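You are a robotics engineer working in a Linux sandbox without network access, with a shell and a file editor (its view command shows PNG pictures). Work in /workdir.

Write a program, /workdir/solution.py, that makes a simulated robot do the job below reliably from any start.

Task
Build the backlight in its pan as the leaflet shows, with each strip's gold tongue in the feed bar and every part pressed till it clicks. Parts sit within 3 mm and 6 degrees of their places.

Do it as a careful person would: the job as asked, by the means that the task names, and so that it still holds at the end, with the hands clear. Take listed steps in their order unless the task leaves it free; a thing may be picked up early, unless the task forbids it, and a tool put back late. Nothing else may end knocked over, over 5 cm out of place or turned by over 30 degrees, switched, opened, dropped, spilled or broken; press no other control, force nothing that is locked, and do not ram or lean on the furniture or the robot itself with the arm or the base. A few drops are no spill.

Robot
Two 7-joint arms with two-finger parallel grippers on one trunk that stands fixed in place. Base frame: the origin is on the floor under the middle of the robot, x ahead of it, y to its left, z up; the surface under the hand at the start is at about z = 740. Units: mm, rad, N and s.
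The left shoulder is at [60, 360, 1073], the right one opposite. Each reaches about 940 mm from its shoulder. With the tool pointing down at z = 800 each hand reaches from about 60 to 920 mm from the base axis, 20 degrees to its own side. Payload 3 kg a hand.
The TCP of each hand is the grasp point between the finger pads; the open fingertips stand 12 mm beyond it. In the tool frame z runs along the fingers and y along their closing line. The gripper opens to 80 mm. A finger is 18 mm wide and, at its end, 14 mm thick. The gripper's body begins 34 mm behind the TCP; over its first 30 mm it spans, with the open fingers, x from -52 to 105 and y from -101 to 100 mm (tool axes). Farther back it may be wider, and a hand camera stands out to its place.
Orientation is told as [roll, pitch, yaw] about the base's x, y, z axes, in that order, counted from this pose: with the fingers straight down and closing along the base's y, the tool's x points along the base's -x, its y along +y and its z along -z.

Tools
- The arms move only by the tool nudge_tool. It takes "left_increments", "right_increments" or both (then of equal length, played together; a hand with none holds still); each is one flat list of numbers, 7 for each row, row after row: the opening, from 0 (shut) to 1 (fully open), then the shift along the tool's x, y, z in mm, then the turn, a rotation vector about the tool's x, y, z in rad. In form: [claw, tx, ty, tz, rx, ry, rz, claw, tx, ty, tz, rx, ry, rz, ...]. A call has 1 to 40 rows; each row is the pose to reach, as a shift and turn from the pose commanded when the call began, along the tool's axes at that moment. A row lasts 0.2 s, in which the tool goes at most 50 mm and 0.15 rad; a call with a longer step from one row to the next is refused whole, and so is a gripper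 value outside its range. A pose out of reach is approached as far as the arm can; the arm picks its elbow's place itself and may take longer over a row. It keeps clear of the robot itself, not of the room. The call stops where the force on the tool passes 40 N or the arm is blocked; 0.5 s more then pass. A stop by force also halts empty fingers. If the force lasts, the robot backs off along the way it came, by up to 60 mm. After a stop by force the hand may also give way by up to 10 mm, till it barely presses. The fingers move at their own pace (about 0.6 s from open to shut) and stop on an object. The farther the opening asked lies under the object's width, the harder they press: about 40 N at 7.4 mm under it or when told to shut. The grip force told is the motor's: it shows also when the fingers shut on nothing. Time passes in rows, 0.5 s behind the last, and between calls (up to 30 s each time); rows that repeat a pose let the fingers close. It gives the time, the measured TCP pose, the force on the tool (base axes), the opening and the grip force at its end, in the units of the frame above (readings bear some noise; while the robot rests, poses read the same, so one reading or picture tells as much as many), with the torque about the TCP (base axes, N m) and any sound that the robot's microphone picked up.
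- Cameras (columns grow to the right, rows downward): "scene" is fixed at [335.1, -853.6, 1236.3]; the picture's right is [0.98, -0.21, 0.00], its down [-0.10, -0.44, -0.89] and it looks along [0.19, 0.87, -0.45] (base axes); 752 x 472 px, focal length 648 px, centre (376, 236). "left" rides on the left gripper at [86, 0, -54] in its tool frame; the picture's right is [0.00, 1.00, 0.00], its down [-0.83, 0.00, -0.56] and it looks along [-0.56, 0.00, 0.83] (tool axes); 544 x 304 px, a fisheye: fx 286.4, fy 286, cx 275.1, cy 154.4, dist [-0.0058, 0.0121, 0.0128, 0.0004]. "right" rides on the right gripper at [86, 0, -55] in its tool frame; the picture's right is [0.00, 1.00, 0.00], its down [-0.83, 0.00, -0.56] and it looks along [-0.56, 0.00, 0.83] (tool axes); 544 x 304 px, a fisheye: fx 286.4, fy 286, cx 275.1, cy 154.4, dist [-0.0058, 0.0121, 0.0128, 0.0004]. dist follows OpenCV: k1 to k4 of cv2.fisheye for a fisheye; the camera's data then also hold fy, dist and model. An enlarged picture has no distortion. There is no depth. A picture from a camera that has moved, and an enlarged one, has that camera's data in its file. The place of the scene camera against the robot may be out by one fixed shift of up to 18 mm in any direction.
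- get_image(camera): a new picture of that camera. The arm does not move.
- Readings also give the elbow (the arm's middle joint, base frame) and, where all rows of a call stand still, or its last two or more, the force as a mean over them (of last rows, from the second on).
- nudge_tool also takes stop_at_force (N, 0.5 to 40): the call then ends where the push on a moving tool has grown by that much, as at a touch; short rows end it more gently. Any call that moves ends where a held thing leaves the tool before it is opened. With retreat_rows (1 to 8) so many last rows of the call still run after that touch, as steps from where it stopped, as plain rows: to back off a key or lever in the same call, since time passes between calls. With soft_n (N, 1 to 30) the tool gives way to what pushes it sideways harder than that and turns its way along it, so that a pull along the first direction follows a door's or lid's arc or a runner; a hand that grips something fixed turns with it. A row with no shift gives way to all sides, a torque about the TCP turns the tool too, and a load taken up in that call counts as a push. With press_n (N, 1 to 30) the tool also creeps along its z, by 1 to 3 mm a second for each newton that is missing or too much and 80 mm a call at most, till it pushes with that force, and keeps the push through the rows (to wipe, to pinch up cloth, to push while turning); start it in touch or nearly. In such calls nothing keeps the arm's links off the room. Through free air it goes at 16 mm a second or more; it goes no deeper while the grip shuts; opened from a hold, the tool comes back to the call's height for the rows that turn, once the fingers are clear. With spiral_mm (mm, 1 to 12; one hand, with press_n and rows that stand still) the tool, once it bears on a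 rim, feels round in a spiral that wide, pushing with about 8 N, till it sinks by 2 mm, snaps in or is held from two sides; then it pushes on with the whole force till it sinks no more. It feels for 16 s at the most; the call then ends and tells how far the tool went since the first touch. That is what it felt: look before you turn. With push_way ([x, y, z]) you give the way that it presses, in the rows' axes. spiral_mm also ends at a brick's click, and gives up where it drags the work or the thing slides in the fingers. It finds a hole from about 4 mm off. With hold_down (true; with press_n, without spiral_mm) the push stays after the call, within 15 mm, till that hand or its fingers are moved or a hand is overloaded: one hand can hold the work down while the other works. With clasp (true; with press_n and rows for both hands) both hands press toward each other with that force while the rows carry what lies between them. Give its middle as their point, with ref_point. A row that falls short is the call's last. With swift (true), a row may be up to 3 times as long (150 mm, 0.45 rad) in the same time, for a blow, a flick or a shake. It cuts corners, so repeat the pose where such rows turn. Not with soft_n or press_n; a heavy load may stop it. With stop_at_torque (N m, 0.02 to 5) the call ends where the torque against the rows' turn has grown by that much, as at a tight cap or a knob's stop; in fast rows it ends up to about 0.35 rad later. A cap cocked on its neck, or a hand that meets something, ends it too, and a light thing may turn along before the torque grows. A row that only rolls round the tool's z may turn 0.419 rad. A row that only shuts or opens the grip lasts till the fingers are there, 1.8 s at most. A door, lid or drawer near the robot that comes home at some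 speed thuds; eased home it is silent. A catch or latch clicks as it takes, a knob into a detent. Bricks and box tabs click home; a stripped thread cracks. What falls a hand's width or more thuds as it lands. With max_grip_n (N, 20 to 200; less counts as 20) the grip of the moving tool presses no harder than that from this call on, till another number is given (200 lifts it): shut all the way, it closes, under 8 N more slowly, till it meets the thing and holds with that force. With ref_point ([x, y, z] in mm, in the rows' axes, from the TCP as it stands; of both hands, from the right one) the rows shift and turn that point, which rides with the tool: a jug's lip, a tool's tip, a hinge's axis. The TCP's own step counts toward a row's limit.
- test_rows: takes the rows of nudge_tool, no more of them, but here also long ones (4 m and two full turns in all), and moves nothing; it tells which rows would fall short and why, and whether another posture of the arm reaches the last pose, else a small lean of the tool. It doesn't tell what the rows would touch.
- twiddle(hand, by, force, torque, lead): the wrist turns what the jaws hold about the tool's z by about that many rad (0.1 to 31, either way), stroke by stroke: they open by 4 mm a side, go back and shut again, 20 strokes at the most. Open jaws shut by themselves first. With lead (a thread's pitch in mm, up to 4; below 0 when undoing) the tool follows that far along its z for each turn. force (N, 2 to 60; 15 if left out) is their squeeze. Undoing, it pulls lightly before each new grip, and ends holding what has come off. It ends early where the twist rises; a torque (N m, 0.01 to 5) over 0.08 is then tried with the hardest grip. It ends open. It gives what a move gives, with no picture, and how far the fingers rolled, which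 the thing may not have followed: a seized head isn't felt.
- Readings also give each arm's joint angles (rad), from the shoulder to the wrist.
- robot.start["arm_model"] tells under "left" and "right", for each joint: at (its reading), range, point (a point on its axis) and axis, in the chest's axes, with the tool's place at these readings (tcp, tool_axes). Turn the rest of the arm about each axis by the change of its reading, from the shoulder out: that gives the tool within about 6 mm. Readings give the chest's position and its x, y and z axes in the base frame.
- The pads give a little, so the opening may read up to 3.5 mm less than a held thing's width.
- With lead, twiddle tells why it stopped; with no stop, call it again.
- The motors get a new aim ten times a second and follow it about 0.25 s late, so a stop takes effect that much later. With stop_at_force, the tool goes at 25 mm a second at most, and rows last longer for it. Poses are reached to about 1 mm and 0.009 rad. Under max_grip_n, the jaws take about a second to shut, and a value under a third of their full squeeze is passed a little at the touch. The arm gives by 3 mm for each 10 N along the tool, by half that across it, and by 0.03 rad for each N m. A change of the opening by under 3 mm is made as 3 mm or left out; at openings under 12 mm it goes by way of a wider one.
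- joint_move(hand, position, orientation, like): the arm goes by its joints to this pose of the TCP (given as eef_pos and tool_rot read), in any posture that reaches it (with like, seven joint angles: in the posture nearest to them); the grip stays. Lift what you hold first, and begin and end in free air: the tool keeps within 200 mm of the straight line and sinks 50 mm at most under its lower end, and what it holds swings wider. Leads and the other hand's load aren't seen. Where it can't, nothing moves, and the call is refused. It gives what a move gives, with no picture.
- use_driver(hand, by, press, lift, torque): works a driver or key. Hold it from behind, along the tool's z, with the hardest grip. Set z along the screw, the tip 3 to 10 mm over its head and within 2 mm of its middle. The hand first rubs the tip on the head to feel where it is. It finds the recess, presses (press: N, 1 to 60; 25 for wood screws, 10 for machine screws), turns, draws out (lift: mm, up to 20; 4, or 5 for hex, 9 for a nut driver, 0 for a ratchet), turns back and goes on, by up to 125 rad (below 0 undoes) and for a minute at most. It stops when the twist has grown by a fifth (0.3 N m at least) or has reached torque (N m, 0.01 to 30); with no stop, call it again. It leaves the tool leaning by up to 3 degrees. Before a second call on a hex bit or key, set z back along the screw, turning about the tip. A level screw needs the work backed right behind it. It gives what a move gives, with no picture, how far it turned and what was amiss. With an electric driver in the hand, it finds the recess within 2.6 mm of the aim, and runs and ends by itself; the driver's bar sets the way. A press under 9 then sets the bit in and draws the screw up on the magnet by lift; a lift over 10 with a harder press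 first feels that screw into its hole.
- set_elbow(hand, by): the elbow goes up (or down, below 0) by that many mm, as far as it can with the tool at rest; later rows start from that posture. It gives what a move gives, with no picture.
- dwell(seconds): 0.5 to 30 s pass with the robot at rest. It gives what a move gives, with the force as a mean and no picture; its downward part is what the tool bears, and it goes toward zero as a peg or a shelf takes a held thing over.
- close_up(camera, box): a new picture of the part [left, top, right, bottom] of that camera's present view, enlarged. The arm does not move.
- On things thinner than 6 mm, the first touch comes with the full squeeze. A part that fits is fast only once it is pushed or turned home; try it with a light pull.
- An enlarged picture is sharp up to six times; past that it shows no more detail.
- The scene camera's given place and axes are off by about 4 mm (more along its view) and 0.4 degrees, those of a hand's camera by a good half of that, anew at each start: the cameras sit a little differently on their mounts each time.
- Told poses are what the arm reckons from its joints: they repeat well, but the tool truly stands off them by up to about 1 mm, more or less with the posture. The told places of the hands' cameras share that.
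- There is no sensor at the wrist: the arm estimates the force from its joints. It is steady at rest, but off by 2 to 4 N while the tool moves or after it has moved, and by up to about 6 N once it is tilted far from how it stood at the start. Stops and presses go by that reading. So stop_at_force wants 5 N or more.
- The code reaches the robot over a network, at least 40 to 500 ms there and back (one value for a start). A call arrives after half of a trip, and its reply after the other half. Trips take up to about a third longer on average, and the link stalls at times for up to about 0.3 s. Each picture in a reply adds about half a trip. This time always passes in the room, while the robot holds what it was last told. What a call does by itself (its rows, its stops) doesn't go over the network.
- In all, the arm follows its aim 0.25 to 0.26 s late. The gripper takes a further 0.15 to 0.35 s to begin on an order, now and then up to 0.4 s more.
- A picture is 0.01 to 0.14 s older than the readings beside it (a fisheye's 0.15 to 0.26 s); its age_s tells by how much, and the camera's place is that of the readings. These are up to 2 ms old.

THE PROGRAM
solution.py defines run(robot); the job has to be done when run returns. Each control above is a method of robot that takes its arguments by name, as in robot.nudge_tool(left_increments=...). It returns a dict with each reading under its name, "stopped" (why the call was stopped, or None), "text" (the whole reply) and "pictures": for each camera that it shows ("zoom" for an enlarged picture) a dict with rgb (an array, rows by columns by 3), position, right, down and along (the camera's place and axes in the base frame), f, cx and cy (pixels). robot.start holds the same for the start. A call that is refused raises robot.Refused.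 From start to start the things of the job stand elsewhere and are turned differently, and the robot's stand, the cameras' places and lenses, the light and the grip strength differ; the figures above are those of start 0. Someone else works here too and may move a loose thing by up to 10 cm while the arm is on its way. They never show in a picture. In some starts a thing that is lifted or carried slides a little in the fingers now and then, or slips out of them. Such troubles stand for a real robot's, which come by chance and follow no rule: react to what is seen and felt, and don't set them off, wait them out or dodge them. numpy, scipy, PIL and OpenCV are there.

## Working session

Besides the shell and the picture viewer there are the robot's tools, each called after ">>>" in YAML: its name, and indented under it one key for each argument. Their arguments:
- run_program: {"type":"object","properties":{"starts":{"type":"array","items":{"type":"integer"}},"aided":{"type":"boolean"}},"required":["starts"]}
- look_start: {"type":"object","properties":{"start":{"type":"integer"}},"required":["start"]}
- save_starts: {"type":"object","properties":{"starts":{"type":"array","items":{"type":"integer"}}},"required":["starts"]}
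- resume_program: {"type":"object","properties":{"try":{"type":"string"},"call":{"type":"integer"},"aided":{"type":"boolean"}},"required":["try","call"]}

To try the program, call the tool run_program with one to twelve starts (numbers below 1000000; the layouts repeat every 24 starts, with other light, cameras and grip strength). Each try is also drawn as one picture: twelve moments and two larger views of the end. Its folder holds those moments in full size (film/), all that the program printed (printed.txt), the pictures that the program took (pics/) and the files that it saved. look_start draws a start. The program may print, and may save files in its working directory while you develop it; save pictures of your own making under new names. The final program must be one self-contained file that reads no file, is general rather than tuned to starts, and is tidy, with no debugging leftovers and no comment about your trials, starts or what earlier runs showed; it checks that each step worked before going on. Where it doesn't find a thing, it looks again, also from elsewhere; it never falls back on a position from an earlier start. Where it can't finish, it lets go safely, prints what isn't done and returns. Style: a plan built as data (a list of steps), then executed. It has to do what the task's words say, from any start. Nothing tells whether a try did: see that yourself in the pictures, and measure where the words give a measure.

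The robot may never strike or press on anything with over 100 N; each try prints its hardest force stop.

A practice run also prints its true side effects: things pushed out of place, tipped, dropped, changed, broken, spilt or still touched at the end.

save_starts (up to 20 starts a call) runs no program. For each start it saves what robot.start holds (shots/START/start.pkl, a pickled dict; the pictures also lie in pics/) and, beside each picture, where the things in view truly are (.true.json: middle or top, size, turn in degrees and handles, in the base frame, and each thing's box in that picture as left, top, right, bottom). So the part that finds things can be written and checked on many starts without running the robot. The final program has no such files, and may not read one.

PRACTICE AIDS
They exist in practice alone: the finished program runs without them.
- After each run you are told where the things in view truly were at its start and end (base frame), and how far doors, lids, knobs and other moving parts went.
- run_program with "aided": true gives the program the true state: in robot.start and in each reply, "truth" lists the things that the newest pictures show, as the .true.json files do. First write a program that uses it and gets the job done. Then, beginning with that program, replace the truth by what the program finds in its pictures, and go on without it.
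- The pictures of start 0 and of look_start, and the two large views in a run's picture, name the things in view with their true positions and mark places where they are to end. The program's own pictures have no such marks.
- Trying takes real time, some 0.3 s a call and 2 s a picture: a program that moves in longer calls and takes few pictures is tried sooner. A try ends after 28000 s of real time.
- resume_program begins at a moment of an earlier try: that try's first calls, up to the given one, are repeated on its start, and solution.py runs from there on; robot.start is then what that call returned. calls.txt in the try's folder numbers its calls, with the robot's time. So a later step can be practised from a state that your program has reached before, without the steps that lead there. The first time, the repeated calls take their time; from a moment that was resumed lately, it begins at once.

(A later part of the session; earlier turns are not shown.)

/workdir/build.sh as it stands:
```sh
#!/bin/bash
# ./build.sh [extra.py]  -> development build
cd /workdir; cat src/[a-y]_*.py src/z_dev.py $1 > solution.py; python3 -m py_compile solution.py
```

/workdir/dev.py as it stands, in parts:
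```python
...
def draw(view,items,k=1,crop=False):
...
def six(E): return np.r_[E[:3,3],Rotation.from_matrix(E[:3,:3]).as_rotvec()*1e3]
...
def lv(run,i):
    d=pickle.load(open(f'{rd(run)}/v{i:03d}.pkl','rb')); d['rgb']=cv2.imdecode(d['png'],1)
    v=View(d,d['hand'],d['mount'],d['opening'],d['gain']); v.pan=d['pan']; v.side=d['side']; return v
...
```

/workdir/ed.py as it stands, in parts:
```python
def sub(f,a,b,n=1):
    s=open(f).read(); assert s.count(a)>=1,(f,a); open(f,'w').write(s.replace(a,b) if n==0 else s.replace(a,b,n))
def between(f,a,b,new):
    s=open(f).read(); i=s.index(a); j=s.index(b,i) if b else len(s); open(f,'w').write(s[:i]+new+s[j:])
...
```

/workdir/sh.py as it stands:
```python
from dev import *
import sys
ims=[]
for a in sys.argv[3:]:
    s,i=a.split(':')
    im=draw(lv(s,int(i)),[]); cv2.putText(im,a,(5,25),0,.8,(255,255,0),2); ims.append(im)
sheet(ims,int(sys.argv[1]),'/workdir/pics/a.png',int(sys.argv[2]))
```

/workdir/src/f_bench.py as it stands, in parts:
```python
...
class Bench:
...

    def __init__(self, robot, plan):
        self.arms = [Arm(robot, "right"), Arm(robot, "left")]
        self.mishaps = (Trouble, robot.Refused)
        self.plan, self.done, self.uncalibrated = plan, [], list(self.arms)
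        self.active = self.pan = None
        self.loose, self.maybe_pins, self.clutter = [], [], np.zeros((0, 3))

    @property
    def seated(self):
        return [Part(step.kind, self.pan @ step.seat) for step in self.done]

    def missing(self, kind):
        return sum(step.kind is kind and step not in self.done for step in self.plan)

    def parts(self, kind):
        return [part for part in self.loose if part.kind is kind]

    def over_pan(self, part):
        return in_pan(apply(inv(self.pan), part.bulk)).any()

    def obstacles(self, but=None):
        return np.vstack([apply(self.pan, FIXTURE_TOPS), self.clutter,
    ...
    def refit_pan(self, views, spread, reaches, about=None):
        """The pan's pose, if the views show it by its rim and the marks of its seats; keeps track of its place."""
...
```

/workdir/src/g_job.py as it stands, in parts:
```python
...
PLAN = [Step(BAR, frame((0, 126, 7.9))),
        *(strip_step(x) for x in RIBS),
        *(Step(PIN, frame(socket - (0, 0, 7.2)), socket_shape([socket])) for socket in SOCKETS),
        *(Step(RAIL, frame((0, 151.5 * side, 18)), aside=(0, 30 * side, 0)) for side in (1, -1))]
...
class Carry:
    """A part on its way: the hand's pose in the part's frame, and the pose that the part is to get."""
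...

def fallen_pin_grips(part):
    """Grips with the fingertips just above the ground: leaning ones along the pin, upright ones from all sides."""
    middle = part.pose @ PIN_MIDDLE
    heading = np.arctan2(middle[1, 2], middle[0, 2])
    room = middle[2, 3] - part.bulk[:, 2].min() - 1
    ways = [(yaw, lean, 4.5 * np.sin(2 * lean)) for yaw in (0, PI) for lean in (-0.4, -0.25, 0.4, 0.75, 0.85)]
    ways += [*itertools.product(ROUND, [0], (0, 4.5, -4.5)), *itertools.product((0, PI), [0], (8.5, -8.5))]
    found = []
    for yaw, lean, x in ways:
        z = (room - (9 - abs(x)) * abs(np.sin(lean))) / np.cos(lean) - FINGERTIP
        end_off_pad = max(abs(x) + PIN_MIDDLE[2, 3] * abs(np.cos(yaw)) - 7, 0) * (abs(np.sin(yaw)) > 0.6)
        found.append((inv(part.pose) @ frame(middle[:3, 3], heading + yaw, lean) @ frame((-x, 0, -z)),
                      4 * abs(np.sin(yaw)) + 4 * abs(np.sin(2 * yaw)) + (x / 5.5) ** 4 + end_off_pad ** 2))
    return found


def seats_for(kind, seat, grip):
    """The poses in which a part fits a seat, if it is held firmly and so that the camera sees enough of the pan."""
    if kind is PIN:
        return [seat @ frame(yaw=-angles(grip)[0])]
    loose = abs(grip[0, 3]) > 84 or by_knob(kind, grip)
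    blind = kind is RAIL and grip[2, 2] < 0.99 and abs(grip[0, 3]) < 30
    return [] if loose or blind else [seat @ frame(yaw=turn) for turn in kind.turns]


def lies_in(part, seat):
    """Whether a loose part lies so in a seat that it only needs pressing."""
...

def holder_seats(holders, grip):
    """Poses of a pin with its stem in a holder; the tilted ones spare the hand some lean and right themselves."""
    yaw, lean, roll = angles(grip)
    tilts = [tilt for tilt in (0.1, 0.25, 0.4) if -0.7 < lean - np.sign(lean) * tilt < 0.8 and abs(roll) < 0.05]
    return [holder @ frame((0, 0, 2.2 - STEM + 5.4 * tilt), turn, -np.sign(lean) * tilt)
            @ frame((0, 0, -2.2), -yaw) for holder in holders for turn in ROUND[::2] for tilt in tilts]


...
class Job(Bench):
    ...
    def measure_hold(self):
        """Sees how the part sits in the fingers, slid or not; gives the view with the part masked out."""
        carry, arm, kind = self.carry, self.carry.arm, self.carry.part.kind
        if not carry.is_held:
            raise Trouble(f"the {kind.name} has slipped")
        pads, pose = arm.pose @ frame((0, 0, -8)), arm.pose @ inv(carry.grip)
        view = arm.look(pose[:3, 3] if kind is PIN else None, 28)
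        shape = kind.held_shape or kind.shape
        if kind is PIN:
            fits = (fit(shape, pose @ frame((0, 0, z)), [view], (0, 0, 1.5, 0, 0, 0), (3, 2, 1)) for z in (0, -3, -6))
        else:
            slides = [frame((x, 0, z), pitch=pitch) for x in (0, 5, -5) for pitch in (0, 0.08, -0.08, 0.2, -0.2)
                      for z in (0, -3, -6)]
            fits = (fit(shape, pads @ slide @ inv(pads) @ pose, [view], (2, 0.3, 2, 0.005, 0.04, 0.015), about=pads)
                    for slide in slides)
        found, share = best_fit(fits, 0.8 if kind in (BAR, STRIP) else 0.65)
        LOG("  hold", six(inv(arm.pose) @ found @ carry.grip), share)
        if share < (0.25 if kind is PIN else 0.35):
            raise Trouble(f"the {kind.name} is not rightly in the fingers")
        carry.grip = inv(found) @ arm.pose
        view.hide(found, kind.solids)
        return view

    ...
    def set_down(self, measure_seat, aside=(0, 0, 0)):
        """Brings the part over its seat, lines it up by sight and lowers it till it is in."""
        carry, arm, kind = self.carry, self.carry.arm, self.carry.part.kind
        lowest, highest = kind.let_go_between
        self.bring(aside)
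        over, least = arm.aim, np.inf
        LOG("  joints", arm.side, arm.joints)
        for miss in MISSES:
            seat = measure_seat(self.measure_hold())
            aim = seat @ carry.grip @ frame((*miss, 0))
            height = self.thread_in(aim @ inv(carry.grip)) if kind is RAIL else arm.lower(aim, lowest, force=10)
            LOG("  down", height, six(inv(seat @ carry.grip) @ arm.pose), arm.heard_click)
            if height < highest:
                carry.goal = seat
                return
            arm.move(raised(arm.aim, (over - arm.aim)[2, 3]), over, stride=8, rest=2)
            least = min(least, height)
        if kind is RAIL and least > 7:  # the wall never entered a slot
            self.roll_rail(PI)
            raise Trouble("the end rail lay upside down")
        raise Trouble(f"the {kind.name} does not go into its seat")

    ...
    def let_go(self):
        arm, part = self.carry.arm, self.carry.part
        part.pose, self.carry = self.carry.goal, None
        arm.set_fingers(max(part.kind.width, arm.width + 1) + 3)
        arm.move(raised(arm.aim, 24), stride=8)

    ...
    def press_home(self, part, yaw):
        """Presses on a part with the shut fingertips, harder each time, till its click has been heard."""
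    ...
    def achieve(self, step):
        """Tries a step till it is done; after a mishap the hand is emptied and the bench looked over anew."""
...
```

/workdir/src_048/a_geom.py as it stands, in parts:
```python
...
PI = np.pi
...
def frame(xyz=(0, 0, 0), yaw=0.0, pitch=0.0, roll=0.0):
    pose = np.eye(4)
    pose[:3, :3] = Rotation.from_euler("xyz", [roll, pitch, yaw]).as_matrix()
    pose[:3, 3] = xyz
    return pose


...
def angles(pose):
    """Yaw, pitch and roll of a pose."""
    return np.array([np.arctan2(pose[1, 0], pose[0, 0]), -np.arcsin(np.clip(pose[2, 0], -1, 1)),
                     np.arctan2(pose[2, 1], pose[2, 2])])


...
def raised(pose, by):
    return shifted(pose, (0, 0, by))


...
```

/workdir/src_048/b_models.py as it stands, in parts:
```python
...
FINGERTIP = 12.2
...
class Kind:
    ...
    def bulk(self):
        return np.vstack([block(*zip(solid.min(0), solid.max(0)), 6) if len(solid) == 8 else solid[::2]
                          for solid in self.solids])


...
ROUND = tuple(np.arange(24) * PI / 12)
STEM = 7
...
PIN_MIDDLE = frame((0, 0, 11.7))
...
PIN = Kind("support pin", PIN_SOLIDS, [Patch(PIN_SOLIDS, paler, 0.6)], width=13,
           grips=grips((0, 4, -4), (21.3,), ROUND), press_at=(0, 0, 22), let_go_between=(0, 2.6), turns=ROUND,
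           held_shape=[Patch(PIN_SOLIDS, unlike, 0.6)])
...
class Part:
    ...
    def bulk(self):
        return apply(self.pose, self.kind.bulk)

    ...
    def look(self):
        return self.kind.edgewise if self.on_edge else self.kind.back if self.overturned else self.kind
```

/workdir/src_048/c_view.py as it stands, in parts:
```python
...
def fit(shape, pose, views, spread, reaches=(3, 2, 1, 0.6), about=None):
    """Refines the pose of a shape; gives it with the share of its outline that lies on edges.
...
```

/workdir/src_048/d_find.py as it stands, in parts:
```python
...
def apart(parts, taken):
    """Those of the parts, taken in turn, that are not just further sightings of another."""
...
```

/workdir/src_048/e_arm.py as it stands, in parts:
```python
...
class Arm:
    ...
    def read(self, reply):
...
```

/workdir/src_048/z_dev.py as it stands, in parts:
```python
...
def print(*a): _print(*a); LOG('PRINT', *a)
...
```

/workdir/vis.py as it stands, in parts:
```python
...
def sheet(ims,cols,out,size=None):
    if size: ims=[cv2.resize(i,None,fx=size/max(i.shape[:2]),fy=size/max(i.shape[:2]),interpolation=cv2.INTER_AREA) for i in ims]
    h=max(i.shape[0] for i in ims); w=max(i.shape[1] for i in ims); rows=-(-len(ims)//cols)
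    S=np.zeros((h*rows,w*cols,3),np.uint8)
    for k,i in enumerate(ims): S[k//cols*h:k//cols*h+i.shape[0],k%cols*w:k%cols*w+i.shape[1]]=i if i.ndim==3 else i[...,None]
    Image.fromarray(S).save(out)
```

View /workdir/pics/a.png

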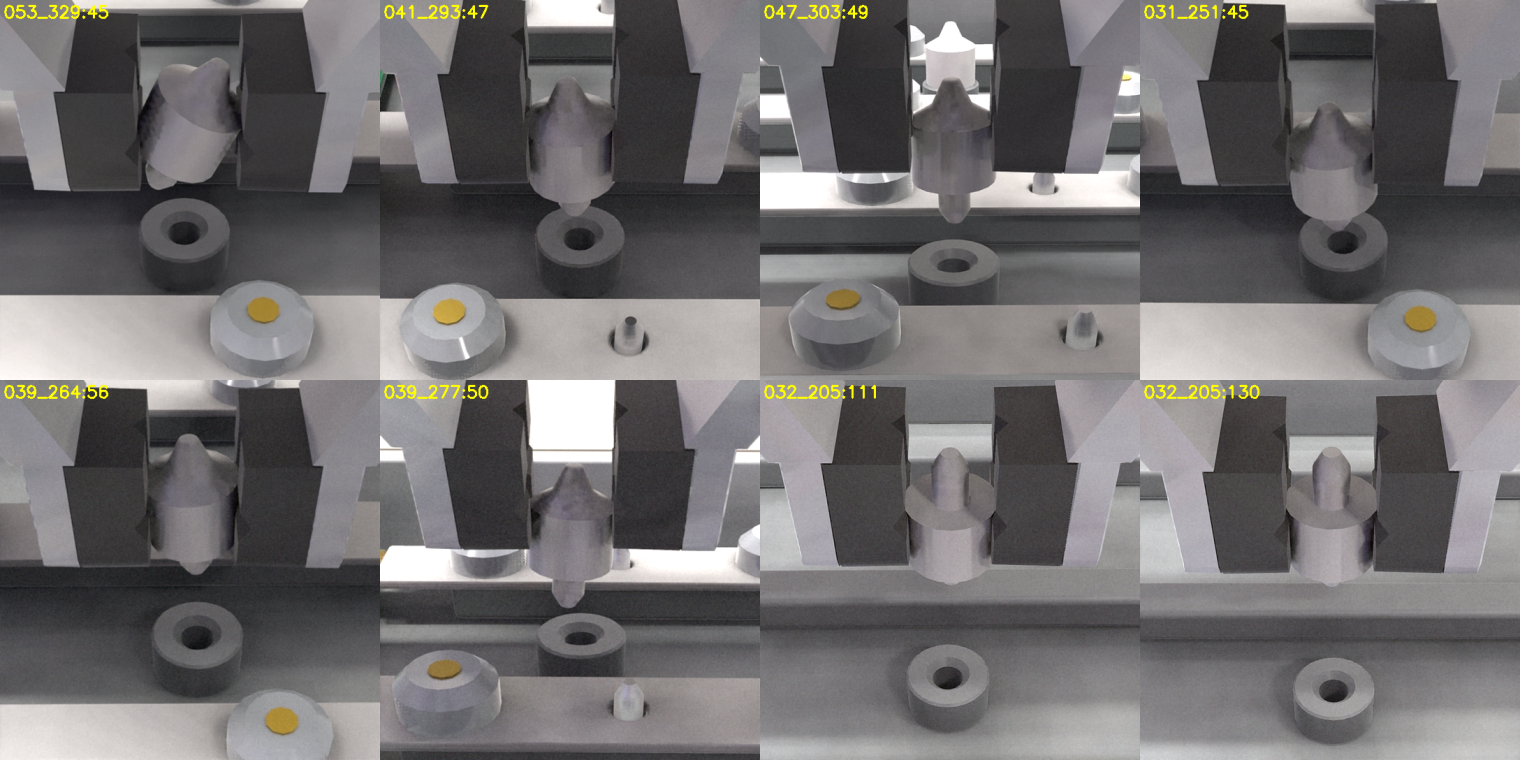

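```bash
cd /workdir; export OMP_NUM_THREADS=1 OPENBLAS_NUM_THREADS=1; cat > t36.py <<'E'
import glob,re
import numpy as np
n=0
for f in sorted(glob.glob('runs/0*_start*/log.txt')):
    L=open(f).read().split('\n'); n+=1
    for i,l in enumerate(L):
        if 'PRINT' in l and 'pin has slipped' in l:
            out=[]
            for m in L[i+1:]:
                if 'option' in m: break
                g=re.search(r'  pin \[(.*?)\] \[(.*?)\] ([\d.]+)',m)
                if g and float(g[3])>.66:
                    p=np.array(g[1].split(),float); a=np.array(g[2].split(),float)
                    if a[2]<.9 or abs(p[0])<98: out.append(p.round().tolist())
            print(f[5:-8],l.split(']')[0],out); break
print(n)
E
python3 t36.py
cat > t37.py <<'E'
from dev import *
v=lv('053_329',45); print(v.opening, lv('053_329',43).opening)
pose=v.hand_pose@frame((0,0,-21.3)); mid=pose@PIN_MIDDLE
ims=[]
for roll in (0.4,-0.4):
  for z in (0,-3,3):
    p,s=fit(PIN.held_shape,mid@frame((0,0,z),roll=roll)@inv(PIN_MIDDLE),[v],(1,0.3,2,0.1,0.1,0),(3,2,1),mid)
    print(roll,z,six(inv(mid)@p@PIN_MIDDLE),s); ims.append(draw(v,[(p,PIN.held_shape)]))
sheet(ims,3,'/workdir/pics/a.png',450)
E
python3 t37.py
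```

```text
230
13.7 12.0
0.4 0 [  0.7    0.12   3.48 412.43 -20.15   4.08] 1.0
0.4 -3 [  0.06   0.02  -3.88 438.93   7.61  -1.54] 0.2463768115942029
0.4 3 [  0.41   0.11   3.69 409.37 -26.26   5.32] 0.9836065573770492
-0.4 0 [   0.57    0.21    0.52 -370.39  -74.76  -15.15] 0.328125
-0.4 -3 [   0.3    -0.11   -3.59 -389.71  -21.95   -4.45] 0.3188405797101449
-0.4 3 [   0.35   -0.3     4.13 -220.68   55.88   11.33] 0.3424657534246575
```

View /workdir/pics/a.png

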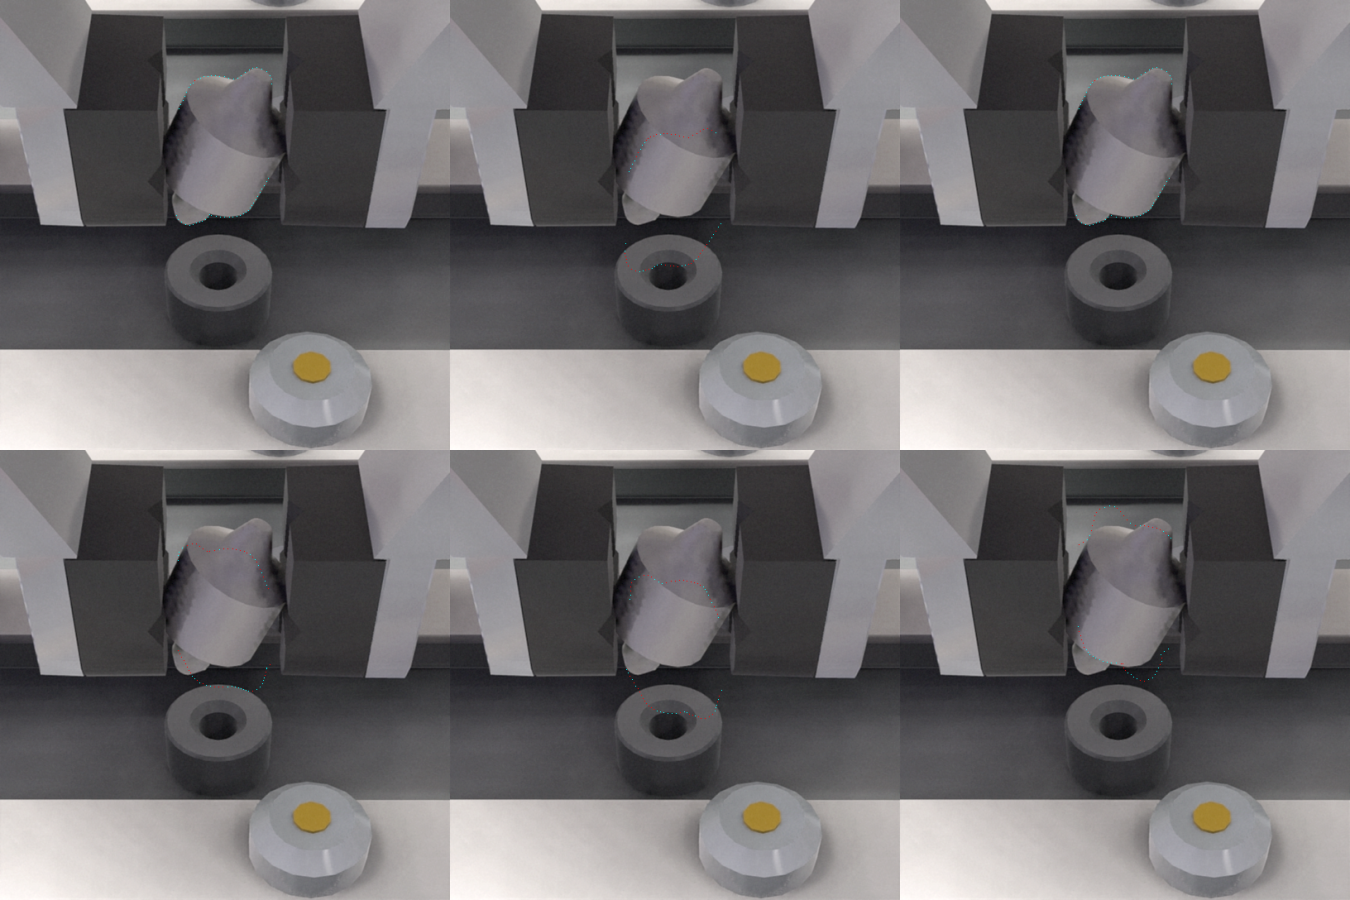

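```bash
cd /workdir; export OMP_NUM_THREADS=1 OPENBLAS_NUM_THREADS=1; cat runs/0[3-5]*_start*/printed.txt | grep "^support pin" | sed 's/^[^:]*: //' | sed 's/[0-9.]\+/N/g' | cut -c1-110 | sort | uniq -c | sort -rn | head -14
sed -i "s/'pin has slipped' in l/'PRINT support pin' in l and ('slip' in l or 'left the' in l or 'lost' in l)/" t36.py; python3 t36.py
```

```text
     26 no support pin is to be seen
      9 the support pin is no longer where it was seen
      7 the right arm was stopped in row N (right hand): the held thing left the tool; the commanded pose is now the m
      7 the fingers met something on their way down to the support pin
      3 the support pin did not click home
      2 the support pin does not lie in its seat
      2 the support pin does not go into its seat
      2 the fingers did not get hold of the support pin
      1 the right arm does not get to its goal
      1 the left arm was stopped in row N (left hand): the force on the tool passed its limit at N N (the readings are
      1 the left arm does not get to its goal
022_start2 [v123 c526 []
022_start8 [v67 c296 [[-168.0, -109.0, 6.0], [-136.0, -127.0, 6.0]]
028_start150 [v70 c390 [[-146.0, 225.0, 6.0], [-132.0, -97.0, 6.0]]
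028_start157 [v85 c410 []
028_start158 [v67 c365 [[-40.0, 105.0, 10.0], [-146.0, 246.0, 6.0]]
031_start242 [v88 c459 [[-147.0, -87.0, 8.0]]
032_start203 [v76 c376 [[-117.0, 38.0, 8.0], [-133.0, -36.0, 6.0]]
034_start252 [v73 c391 []
041_start294 [v49 c318 [[-52.0, 15.0, 10.0]]
053_start325 [v42 c243 [[-129.0, -17.0, 6.0], [-217.0, -224.0, -6.0]]
230
```

```bash
cd /workdir; export OMP_NUM_THREADS=1 OPENBLAS_NUM_THREADS=1; cat ed.py; cat src/z_dev.py; tail -15 x_res.py; grep -h "gripped" runs/0[45]*_start*/log.txt | awk '{print $4}' | sort -n | uniq -c | awk '$2>10 && $2<14.5' | tr '\n' ';'; grep -vE "parked|EVENT nudge_tool None" runs/053_start325/log.txt | awk '{c=substr($2,2)+0} c>=230&&c<=760' | grep -vE "  pin |  pan |joints|spots" | cut -c1-190
```

```text
def sub(f,a,b,n=1):
    s=open(f).read(); assert s.count(a)>=1,(f,a); open(f,'w').write(s.replace(a,b) if n==0 else s.replace(a,b,n))
def between(f,a,b,new):
    s=open(f).read(); i=s.index(a); j=s.index(b,i) if b else len(s); open(f,'w').write(s[:i]+new+s[j:])
G,M,V,D,A,B,J,Z=('src/'+n+'.py' for n in 'a_geom b_models c_view d_find e_arm f_bench g_job z_dev'.split())

# ---- development only
import pickle, time
np.set_printoptions(precision=2, suppress=True, linewidth=200)
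_log = open('log.txt', 'w')
def LOG(*a): _print(f'[v{_n[0]} c{_c[0]}]', *[np.round(x, 2) if isinstance(x, (float, np.floating, np.ndarray, list)) else x for x in a], file=_log, flush=True)
def DEBUG(*a): pass
def six(E): return np.r_[E[:3, 3], turn_of(E) * 1e3]
_look = Arm.look; _n = [0]
def look(self, *a, **k):
    v = _look(self, *a, **k); _n[0] += 1
    pickle.dump(dict(png=cv2.imencode('.png', np.rint(v.rgb / self.gain).astype(np.uint8))[1], f=v.f, cx=v.centre[0] + .5, cy=v.centre[1] + .5, hand=v.hand_pose, mount=self.mount, opening=v.opening, gain=self.gain, side=self.side, pan=B[0].pan), open(f'v{_n[0]:03d}.pkl', 'wb'))
    return v
Arm.look = look
B = []
_init = Bench.__init__
def init(self, *a): _init(self, *a); B.append(self)
Bench.__init__ = init
_print = print
def print(*a): _print(*a); LOG('PRINT', *a)
_c = [0]; _last = [None]
class Counting:
    def __init__(s, r): s._r = r; s.start = r.start; s.Refused = r.Refused
    def __getattr__(s, k):
        def call(**kw):
            _c[0] += 1
            r = getattr(s._r, k)(**kw)
            _last[0] = r
            if r.get('heard') and k != 'nudge_tool': LOG('HEARD in', k, r['heard'])
            if r.get('heard') and r['heard'] != 'snap' or r.get('stopped') and 'stop_at_force' not in kw: LOG('EVENT', k, r.get('heard'), r.get('stopped'))
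            if k == 'test_rows' and 'every row' not in r['text']: LOG('   ', r['text'][:200])
            return r
        return call
_run = run
def run(robot):
    t = time.time(); _run(Counting(robot)); _print('seated', len(B[0].seated), 'real', round(time.time() - t), 'cpu', round(time.process_time()))
_install = Job.install
def install(self, step): LOG(str(step)); _install(self, step)
Job.install = install
    job = Job(robot, PLAN); job.pan = np.array([[0.9999971814200405, -0.0023742687243248684, 0.0, 585.5915499690605], [0.002374268724324868, 0.9999971814200402, 0.0, -88.29168240744927], [0.0, 0.0, 1.0, 752.2692303785154], [0.0, 0.0, 0.0, 1.0]]); job.uncalibrated = []
    for arm in job.arms:
        arm.mount, arm.gain = map(np.array, {'right': ([[-0.00023871195683829738, 0.8257448523452158, 0.5639815253783691, -85.78506407691374], [0.9999800340946192, -0.00367065493050315, 0.005983211851664168, -0.2847494896230558], [0.006955324321659594, 0.5639649452387733, -0.8257219712225893, 57.58878851764776], [0.0, 0.0, 0.0, 1.0]], [1.0954507769249284, 1.1483038968320718, 1.2106254849078213]), 'left': ([[0.0007752590120051657, 0.8270704244965492, 0.5620919158790332, -85.94963302580906], [0.9999947702290191, -0.002583931281358614, 0.002456178687441241, -1.4723284808772799], [0.003396902794568333, 0.5620856946460726, -0.8270669519002959, 54.463385055350365], [0.0, 0.0, 0.0, 1.0]], [1.0815378115758343, 1.0781217098336493, 1.1282969492459196])}[arm.side]); arm.opening = min(arm.width, 80)
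        arm.parked_joints = np.array([-0.1, -0.8, -0.2, 2.8, -0.2, 1.1, -0.2]) * ((1,) * 7 if arm.sign < 0 else (-1, 1, -1, 1, -1, 1, -1))
    job.active = min(job.arms, key=lambda a: a.pose[2, 3] - norm((a.pose - a.parking)[:3, 3]))
    main(job)
def main(job):
    job.done = PLAN[:10]
    job.survey(0)
    rail = min(job.parts(RAIL), key=lambda p: p.pose[1, 3])
    carry = job.choose([rail], functools.partial(seats_for, RAIL, job.pan @ PLAN[11].seat))
    job.pick_up(carry)
    job.roll_rail(PI / 2)
    for step in PLAN[10:]: job.achieve(step)
    job.retire()
      1 11.2;      4 11.3;      3 11.4;     14 11.5;     13 11.6;     15 11.7;     43 11.8;     28 11.9;     30 12.0;     35 12.1;     27 12.2;      3 12.3;      1 12.4;      2 12.6;      1 12.8;      2 12.9;     10 13.0;     10 13.1;     29 13.2;     27 13.3;     20 13.4;      2 13.5;      1 14.2;      1 14.4;[v42 c232]   pre [ 0.04 -0.12 -0.16  0.    0.    0.  ] 1.0
[v42 c240]   at [ 0.56  0.58 -0.19 -3.01 -3.99 -3.41]
[v42 c241]   gripped 11.4 [-0.28  0.87  1.   -0.97  0.97  9.  ]
[v42 c243] PRINT support pin at (48, -85) of the pan: the right arm was stopped in row 6 (right hand): the held thing left the tool; the commanded pose is now the measured one
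[v52 c264] survey rail(1,-242,0) rail(1,-288,0)  pin(-129,-18,0)  pin(-132,-286,0)  pin(-142,-250,0)  pin(-216,-226,-18)
[v52 c264] support pin at (48, -85) of the pan
[v60 c281]   option 2.46 right [-1.67 22.14] [-144.66 -246.95   22.29   -0.79   -0.3 ] [ 45.64 -85.    26.94   0.01  -0.3 ]
[v61 c284]   pre [ 0.14 -0.27 -0.43  0.    0.    0.  ] 1.0
[v61 c286]   at [-0.1   0.22  0.25 -0.47  2.   -1.53]
[v61 c287]   gripped 11.4 [0.02 0.29 0.31 0.   0.   0.  ]
[v62 c291]   hold [-0.    0.   -0.01  0.    0.   -0.  ] 0.73
[v62 c293]   down 1.36 [0.42 0.24 1.3  2.26 0.   0.84] False
[v62 c298]   press 24 0.32 [0.69 0.53] 1 [-2.2 -2.5  1.9]
[v62 c299] support pin at (0, -5) of the pan
[v62 c299]   option 2.19 right [ 0.  21.3] [-132.6  -284.22   21.27    0.52   -0.  ] [-0.   -5.   26.1   0.01 -0.  ]
[v63 c303]   pre [ 0.54 -0.27  0.03  0.    0.    0.  ] 0.0
[v63 c303] PRINT support pin at (0, -5) of the pan: the support pin is no longer where it was seen
[v73 c324] survey rail(1,-242,0) rail(0,-288,0)  pin(-99,-202,0)  pin(-129,-18,0)  pin(-216,-226,-18)
[v73 c324] support pin at (0, -5) of the pan
[v79 c337]   option 23.76 right [-6.7 11.7] [ -99.23 -202.86   13.2     1.18   -0.  ] [-160.     20.     13.2    -3.14   -0.  ]
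[v80 c340]   pre [ 0.2  -0.01  0.21 -0.   -0.    0.  ] 1.0
[v80 c346]   at [-0.31  0.26 -0.03 -2.   -0.01  8.15]
[v80 c347]   gripped 11.7 [ 0.04  0.17 -0.1   0.    0.    0.  ]
[v82 c364]   option 9.01 left [-9.31 15.54] [-163.22   19.68   15.81   -3.13    0.85] [-170.96  -32.14   21.78   -0.52   -0.47]
[v83 c368]   pre [ 0.04  0.14  1.2  -0.    0.   -0.  ] 0.78
[v83 c373]   at [ 0.31 -0.4  -0.11  0.27  4.01  3.26]
[v83 c374]   gripped 12.2 [-0.08 -0.4   0.07 -0.   -0.    0.  ]
[v84 c378]   hold [-0.06  0.   -0.07  0.   -0.    0.  ] 0.68
[v84 c378]   holder [-0.35  0.51  0.1 ] 0.93 0.25
[v84 c383]   down 1.06 [ 0.25 -0.06  1.06  2.89 -1.21 -0.97] False
[v86 c390]   option 0.34 right [ 0.  21.3] [-165.15  -34.28   24.43    0.     -0.  ] [-0.   -5.   26.1   0.01 -0.  ]
[v87 c393]   pre [ 0.1  -0.12 -0.19  0.    0.    0.  ] 0.95
[v87 c401]   at [ 0.47  0.44  0.14 -4.    0.01 -5.  ]
[v87 c402]   gripped 11.7 [-0.1   0.45 -0.   -0.   -0.    0.  ]
[v88 c405]   hold [-0.   -0.    0.74 -0.    0.   -0.  ] 0.9
[v88 c410]   down 0.88 [-0.01  0.1   0.88  2.01 -4.01  2.78] False
[v88 c415]   press 24 0.27 [1.06 0.2 ] 1 [-2.9  0.2  1.5]
[v88 c416] support pin at (-48, 75) of the pan
[v88 c416]   option 23.54 right [-6.7  7.2] [-133.55  -14.71   13.2     2.69    0.  ] [-155.5    20.     13.2     0.01    0.  ]
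[v89 c420]   pre [ 0.1  -0.16 -0.86  0.    0.   -0.  ] 1.0
[v89 c430]   at [ 0.56  0.04 -0.23  5.    0.01  4.24]
[v89 c431]   gripped 12.2 [-0.    0.04 -0.   -0.   -0.   -0.  ]
[v91 c447]   option 9.02 left [-9.31 15.54] [-164.24   20.81   15.81   -3.13    0.85] [-170.96  -32.14   21.78   -0.52   -0.47]
[v92 c451]   pre [ 0.07  0.    1.31 -0.    0.    0.  ] 0.78
[v92 c455]   at [-0.52 -0.03  0.36  1.95 -5.    0.94]
[v92 c456]   gripped 12.2 [ 0.07  0.07  0.08  0.   -0.    0.  ]
[v92 c460] PRINT support pin at (-48, 75) of the pan: the left arm does not get to its goal
[v97 c493]   untangled [-0.03 -0.82 -0.36  2.8  -0.29  1.14 -0.15] [ 0.7  0.2 -0.5  2.   4.  -0. ]
[v102 c503] survey rail(-0,-288,0) rail(-0,-242,0)  pin(-161,22,0)  pin(-218,-226,-18)
[v102 c503] support pin at (-48, 75) of the pan
[v106 c511]   option 23.57 right [-6.7 11.7] [-159.78   20.69   13.2    -3.13   -0.  ] [-160.      5.     13.2     2.36   -0.  ]
[v107 c515]   pre [ 0.12 -0.07  0.42 -0.    0.    0.  ] 1.0
[v107 c521]   at [-0.1   0.05  0.49 -3.   -2.01  4.65]
[v107 c522]   gripped 12.2 [ 0.    0.04  0.1   0.    0.   -0.  ]
[v109 c537]   option 10.51 right [-9.56 14.47] [-161.14    6.62   16.06    2.36    0.75] [-170.03  -35.     22.39    0.01   -0.42]
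[v110 c541]   pre [ 0.28  0.4   0.74 -0.    0.   -0.  ] 0.84
[v110 c547]   at [-0.14 -0.29  0.26  0.84 -5.   -0.9 ]
[v110 c548]   gripped 12.2 [ 0.05 -0.22  0.05  0.    0.   -0.  ]
[v111 c552]   hold [-0.37 -0.   -0.34  0.    0.    0.  ] 0.76
[v111 c552]   holder [-0.3   1.15  0.05] 0.95 0.4
[v111 c555]   down 1.98 [ 1.09  0.53  1.68  3.17 -0.2   0.91] False
[v113 c562]   option 32.88 left [-3.35  6.45] [-162.18  -33.4    23.29   -3.05    0.85] [-165.25  275.      9.85    0.01   -0.2 ]
[v114 c566]   pre [-0.58  0.02  0.64 -0.    0.   -0.  ] 1.0
[v114 c572]   at [ 0.07 -0.77  0.76  5.85 -0.   -3.39]
[v114 c573]   gripped 12.2 [ 0.15 -0.58  0.02  1.25  0.    0.66]
[v116 c589]   option 10.51 right [-9.31 15.54] [-163.95  275.08   15.81   -3.11    0.85] [-169.38  -81.     23.27    0.01   -0.32]
[v117 c593]   pre [ 0.04 -0.16 -0.3   0.    0.   -0.  ] 0.79
[v117 c599]   at [-0.37  0.31 -0.13 -0.49 -2.    0.43]
[v117 c600]   gripped 12.2 [-0.15  0.21  0.13 -0.   -0.    0.  ]
[v117 c602] PRINT support pin at (-48, 75) of the pan: the right arm was stopped in row 22 (right hand): the held thing left the tool; the commanded pose is now the measured one
[v127 c631] survey rail(1,-242,0) rail(1,-289,0)  pin(-138,66,0)  pin(-218,-226,-18)
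[v127 c631] support pin at (-48, 75) of the pan
[v131 c640]   option 28.68 right [-6.7  7.8] [-133.5    66.9    13.2     0.07   -0.  ] [-156.82  128.18   13.2     0.79    0.  ]
[v132 c643]   pre [ 0.06  0.98 -1.43 -0.    0.    0.  ] 1.0
[v132 c653]   at [-0.25  0.3   0.33  0.    5.   -0.3 ]
[v132 c654]   gripped 14.8 [-0.12  0.   -0.2  -7.   -2.   -1.01]
[v134 c668]   option 23.36 right [-6.7 16.2] [-161.13  120.37   13.2     1.36   -0.  ] [-164.5    20.     13.2     0.01    0.  ]
[v135 c671]   pre [ 0.08  0.11 -0.53 -0.    0.    0.  ] 1.0
[v135 c679]   at [-0.59  0.04 -0.55  5.   -1.99  4.02]
[v135 c680]   gripped 12.2 [ 0.1   0.06  0.1  -0.   -0.   -0.  ]
[v137 c693]   option 21.15 left [-9.31 15.54] [-164.13   19.56   15.81    3.14    0.85] [-167.69  -32.07   23.27   -1.04   -0.32]
[v138 c697]   pre [ 0.1  -0.08  1.11 -0.    0.   -0.  ] 0.77
[v138 c704]   at [-0.01 -0.48  0.08  0.95  0.    0.93]
[v138 c705]   gripped 12.2 [-0.22 -0.38  0.06  0.   -0.   -0.  ]
[v139 c709]   hold [ 0.14  0.    0.16 -0.   -0.   -0.  ] 0.74
[v139 c709]   holder [-0.76  0.56 -0.04] 0.82 0.4
[v139 c714]   down 0.66 [ 0.14 -0.23  0.65  0.5  -4.21 -5.56] False
[v141 c721]   option 0.32 right [ 0.  21.3] [-165.77  -35.11   24.37    0.     -0.  ] [-48.    75.    26.1    0.01  -0.  ]
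[v142 c724]   pre [-0.03  0.12 -0.22  0.    0.    0.  ] 0.95
[v142 c728]   at [ 0.34 -0.18 -0.48  2.    2.   -4.  ]
[v142 c729]   gripped 11.7 [ 0.1   0.02 -0.    1.    0.   -0.  ]
[v143 c732]   hold [-0.    0.    0.64 -0.   -0.    0.  ] 0.55
[v143 c735]   down 1.1 [ 0.74 -0.22  1.1  -0.01  0.01  4.07] False
[v143 c740]   press 24 1.18 [0.79 1.48] 0 [-1.4 -0.4  2.5]
[v143 c743]   press 30 0.08 [0.99 1.28] 1 [-0.1 -0.5  0.7]
[v143 c744] support pin at (-48, -85) of the pan
[v143 c744]   option 30.51 right [-6.7 11.7] [-217.67 -224.17    1.2     0.06   -0.  ] [-160.   -265.     13.2     0.79    0.  ]
[v144 c747]   pre [ 0.4  -0.35 -0.14  0.    0.   -0.  ] 1.0
[v144 c753]   at [-0.08  0.01 -0.03 -3.    4.   -1.88]
[v144 c754]   gripped 14.6 [-0.    0.01  0.   -0.    0.   -0.  ]
```

```bash
cd /workdir; export OMP_NUM_THREADS=1 OPENBLAS_NUM_THREADS=1; cp -r src src_053; cat > e5.py <<'E'
from ed import *
between(J,'def fallen_pin_grips(part):','def seats_for(','''def fallen_pin_grips(part):
    """Grips with the fingertips just above the ground or, over what is in the way, round the pin's upper side."""
    middle = part.pose @ PIN_MIDDLE
    heading = np.arctan2(middle[1, 2], middle[0, 2])
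    room = middle[2, 3] - part.bulk[:, 2].min() - 1
    ways = [(yaw, lean, 4.5 * np.sin(2 * lean), room) for yaw in (0, PI) for lean in (-0.4, -0.25, 0.4, 0.75, 0.85)]
    ways += itertools.product(ROUND, [0], (0, 4.5, -4.5), [room])
    ways += itertools.product((0, PI), [0], (8.5, -8.5), [room])
    ways += itertools.product(ROUND[::3], [0], (0, 4.5, -4.5), (-2.8, -3.9))
    found = []
    for yaw, lean, x, depth in ways:
        z = (depth - (9 - abs(x)) * abs(np.sin(lean))) / np.cos(lean) - FINGERTIP
        end_off_pad = max(abs(x) + PIN_MIDDLE[2, 3] * abs(np.cos(yaw)) - 7, 0) * (abs(np.sin(yaw)) > 0.6)
        cost = 4 * abs(np.sin(yaw)) + 4 * abs(np.sin(2 * yaw)) + (x / 5.5) ** 4 + end_off_pad ** 2 + max(-6 * depth, 0)
        found.append((inv(part.pose) @ frame(middle[:3, 3], heading + yaw, lean) @ frame((-x, 0, -z)), cost))
    return found


''')
sub(J,'''def holder_seats(holders, grip):''','''def tipped_in(seat, grip, yaw, pitch=0.0, roll=0.0):
    """The pose of a pin that is tilted about the hand's axes with its stem in a seat; let go, it rights itself."""
    return seat @ frame((0, 0, 2.2 + 5.4 * abs(pitch + roll)), yaw, pitch, roll) @ frame((0, 0, -2.2), -angles(grip)[0])


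def holder_seats(holders, grip):''')
sub(J,'''"""Poses of a pin with its stem in a holder; the tilted ones spare the hand some lean and right themselves."""''','''"""Poses of a pin with its stem in a holder, tilted so as to spare the hand some lean."""''')
sub(J,'''    return [holder @ frame((0, 0, 2.2 - STEM + 5.4 * tilt), turn, -np.sign(lean) * tilt)
            @ frame((0, 0, -2.2), -yaw) for holder in holders for turn in ROUND[::2] for tilt in tilts]''','''    return [tipped_in(raised(holder, -STEM), grip, yaw, -np.sign(lean) * tilt)
            for holder in holders for yaw in ROUND[::2] for tilt in tilts]''')
sub(J,'''    yaw, lean, roll = angles(grip)
    tilts''','''    _, lean, roll = angles(grip)
    tilts''')
sub(J,'''    @property
    def load(self):''','''    @property
    def is_askew(self):
        """Whether a pin has turned sideways and holds the fingers apart."""
        return self.part.kind is PIN and self.arm.width > PIN.width - 0.2

    @property
    def load(self):''')
sub(J,'''        if kind is PIN:
            fits = (fit(shape, pose @ frame((0, 0, z)), [view], (0, 0, 1.5, 0, 0, 0), (3, 2, 1)) for z in (0, -3, -6))
        else:
            slides = [frame((x, 0, z), pitch=pitch) for x in (0, 5, -5) for pitch in (0, 0.08, -0.08, 0.2, -0.2)
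                      for z in (0, -3, -6)]
            fits = (fit(shape, pads @ slide @ inv(pads) @ pose, [view], (2, 0.3, 2, 0.005, 0.04, 0.015), about=pads)
                    for slide in slides)
''','''        if carry.is_askew:
            slides = [frame((0, 0, z), roll=roll) for roll in (0.3, -0.3, 0) for z in (0, 3, -3)]
            terms = (0.5, 0.5, 2, 0.15, 0.03, 0), (3, 2, 1), pads
        elif kind is PIN:
            slides = [frame(z * pose[:3, 2] @ pads[:3, :3]) for z in (0, -3, -6)]
            terms = (0, 0, 1.5, 0, 0, 0), (3, 2, 1)
        else:
            slides = [frame((x, 0, z), pitch=pitch) for x in (0, 5, -5) for pitch in (0, 0.08, -0.08, 0.2, -0.2)
                      for z in (0, -3, -6)]
            terms = (2, 0.3, 2, 0.005, 0.04, 0.015), (3, 2, 1, 0.6), pads
        fits = (fit(shape, pads @ slide @ inv(pads) @ pose, [view], *terms) for slide in slides)
''')
sub(J,"if share < (0.25 if kind is PIN else 0.35):","if share < 0.33:")
sub(J,'''            aim = seat @ carry.grip @ frame((*miss, 0))
''','''            yaw, _, roll = angles(carry.grip)
            entry = tipped_in(seat, carry.grip, yaw, roll=-roll) if carry.is_askew else seat
            aim = entry @ carry.grip @ frame((*miss, 0))
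''')
E
python3 e5.py
cat > x_askew.py <<'E'
def main(job):
    job.done = PLAN[:7]; step = PLAN[7]; arm = job.arms[0]; arm.opening = 0
    part = Part(PIN, job.pan @ frame((-200.3, 3.1, 0)), True); job.loose = [part]
    job.carry = carry = Carry(arm, part, frame((0, 0, 21.3)), job.pan @ step.seat)
    def seat_seen(view):
        pan = job.refit_pan([view], (1.5, 1.5, 0.4, 0, 0, 0.004), (2.5, 1.5, 1, 0.6), frame(view.hand_pose[:3, 3]))
        return pan @ step.seat
    job.set_down(seat_seen)
    at = (job.pan @ step.seat @ PIN_MIDDLE)[:3, 3]
    arm.look(at, 28); job.let_go(); arm.look(at, 28)
    job.press_home(part, 0); print('clicked')
E
python3 mkres.py 053_329 44 x_askew.py
```

```text
(no output)
```

>>> resume_program:
  try: "053_start329"
  call: 277

```text
start 329: the program ran to its end; ended at 550 s after 18 calls; force stops 0; side effects: none; picture: runs/054_start329/film.png
truly, at the start (base frame, mm): green feed bar middle [419.0, 40.0, 769.0], turned 0.0 degrees; short light strip middle [589.0, 104.0, 768.0], turned 0.0 degrees; short light strip middle [589.0, 150.0, 768.0], turned -180.0 degrees; short light strip middle [589.0, 196.0, 768.0], turned 0.0 degrees; short light strip middle [589.0, -284.0, 768.0], turned -180.0 degrees; white support pin middle [388.0, 59.0, 763.0], turned -114.0 degrees; white support pin middle [419.0, -80.0, 763.0], turned -137.0 degrees; white support pin middle [461.0, -54.0, 763.0], turned -88.0 degrees; white support pin middle [384.0, -87.0, 763.0], turned 110.0 degrees; white support pin middle [427.0, -347.0, 763.0], turned 138.0 degrees; black end rail middle [587.0, -332.0, 758.0], turned -90.0 degrees; black end rail middle [587.0, -378.0, 758.0], turned -90.0 degrees; green polish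 jar middle [422.0, 262.0, 769.0], turned -90.0 degrees; red screen brush middle [418.0, 322.0, 785.0], turned -90.0 degrees; blue screen spray middle [422.0, -440.0, 795.0], turned -90.0 degrees; screen care caddy middle [602.0, 335.0, 755.0], turned -90.0 degrees
truly, at the end (base frame, mm): green feed bar middle [585.0, 36.0, 765.0], turned -90.0 degrees; short light strip middle [513.0, -92.0, 768.0], turned -90.0 degrees; short light strip middle [561.0, -92.0, 768.0], turned -90.0 degrees; short light strip middle [609.0, -92.0, 768.0], turned -90.0 degrees; short light strip middle [657.0, -92.0, 768.0], turned -90.0 degrees; white support pin middle [388.0, 59.0, 763.0], turned -114.0 degrees; white support pin middle [633.0, -175.0, 768.0], turned -135.0 degrees; white support pin middle [633.0, -15.0, 768.0], turned -89.0 degrees; white support pin middle [585.0, -95.0, 768.0], turned 54.0 degrees; white support pin middle [427.0, -347.0, 763.0], turned 138.0 degrees; black end rail middle [587.0, -332.0, 758.0], turned -90.0 degrees; black end rail middle [587.0, -378.0, 758.0], turned -90.0 degrees; backlight pan middle [585.0, -90.0, 765.0], turned -90.0 degrees; green job board middle [657.0, -90.0, 752.0], turned -90.0 degrees; backlight leaflet middle [832.0, -90.0, 885.0], turned -90.0 degrees; red screen brush middle [418.0, 322.0, 785.0], turned -90.0 degrees
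clicked
seated 7 real 33 cpu 1
```

```bash
cd /workdir; export OMP_NUM_THREADS=1 OPENBLAS_NUM_THREADS=1; cat runs/054_start329/log.txt; python3 sh.py 3 450 054_329:1 054_329:2 054_329:3
cat > x_chan.py <<'E'
def main(job):
    job.done = PLAN[:7]
    for step in PLAN[7:8]: job.achieve(step)
E
python3 mkres.py 053_329 45 x_chan.py
```

```text
[v0 c4]   joints right [ 0.25  0.58  0.21  2.05 -0.24  0.53  0.62]
[v1 c5]   hold [  0.15  -3.72   2.91 414.78 -20.32   3.07] 0.94
[v1 c5]   pan [ 0.37 -0.07  0.    0.    0.    0.43] 0.83
[v1 c10]   down 0.98 [  0.62  -6.57   0.24 419.58  -0.93  13.8 ] False
[v3 c17]   press 24 -0.01 [0.92 0.62] 1 [-0.1 -0.8  4.1]
[v3 c18] PRINT clicked
```

View /workdir/pics/a.png

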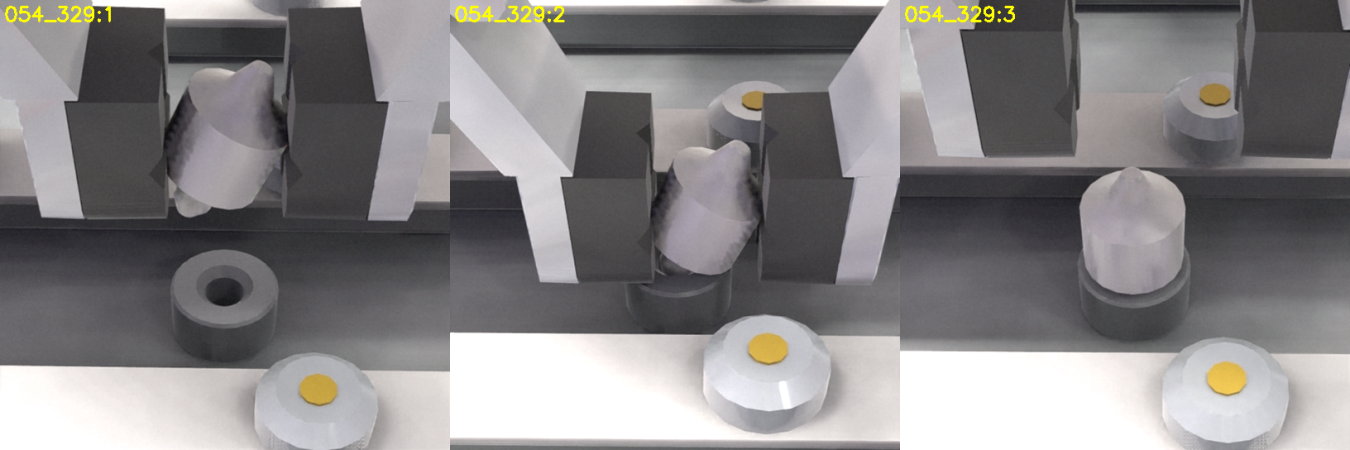

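>>> resume_program:
  try: "053_start329"
  call: 288

```text
start 329: the program ran to its end; ended at 705 s after 86 calls; force stops 0; side effects: none; picture: runs/055_start329/film.png
truly, at the start (base frame, mm): green feed bar middle [419.0, 40.0, 769.0], turned 0.0 degrees; short light strip middle [589.0, 104.0, 768.0], turned 0.0 degrees; short light strip middle [589.0, 150.0, 768.0], turned -180.0 degrees; short light strip middle [589.0, 196.0, 768.0], turned 0.0 degrees; short light strip middle [589.0, -284.0, 768.0], turned -180.0 degrees; white support pin middle [388.0, 59.0, 763.0], turned -114.0 degrees; white support pin middle [419.0, -80.0, 763.0], turned -137.0 degrees; white support pin middle [461.0, -54.0, 763.0], turned -88.0 degrees; white support pin middle [384.0, -87.0, 763.0], turned 110.0 degrees; white support pin middle [427.0, -347.0, 763.0], turned 138.0 degrees; black end rail middle [587.0, -332.0, 758.0], turned -90.0 degrees; black end rail middle [587.0, -378.0, 758.0], turned -90.0 degrees; green polish jar middle [422.0, 262.0, 769.0], turned -90.0 degrees; red screen brush middle [418.0, 322.0, 785.0], turned -90.0 degrees; blue screen spray middle [422.0, -440.0, 795.0], turned -90.0 degrees; screen care caddy middle [602.0, 335.0, 755.0], turned -90.0 degrees
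truly, at the end (base frame, mm): green feed bar middle [585.0, 37.0, 765.0], turned -90.0 degrees; short light strip middle [513.0, -91.0, 768.0], turned -90.0 degrees; short light strip middle [561.0, -91.0, 768.0], turned -90.0 degrees; short light strip middle [609.0, -91.0, 768.0], turned -90.0 degrees; short light strip middle [657.0, -91.0, 768.0], turned -90.0 degrees; white support pin middle [388.0, 59.0, 763.0], turned -114.0 degrees; white support pin middle [633.0, -174.0, 768.0], turned -135.0 degrees; white support pin middle [633.0, -14.0, 768.0], turned -89.0 degrees; white support pin middle [428.0, -57.0, 758.0], turned -177.0 degrees; white support pin middle [585.0, -94.0, 768.0], turned 93.0 degrees; black end rail middle [587.0, -332.0, 758.0], turned -90.0 degrees; black end rail middle [587.0, -378.0, 758.0], turned -90.0 degrees; backlight pan middle [585.0, -89.0, 765.0], turned -90.0 degrees; green job board middle [657.0, -90.0, 752.0], turned -90.0 degrees; backlight leaflet middle [834.0, -90.0, 885.0], turned -90.0 degrees; red screen brush middle [418.0, 322.0, 785.0], turned -90.0 degrees
seated 8 real 174 cpu 16
```

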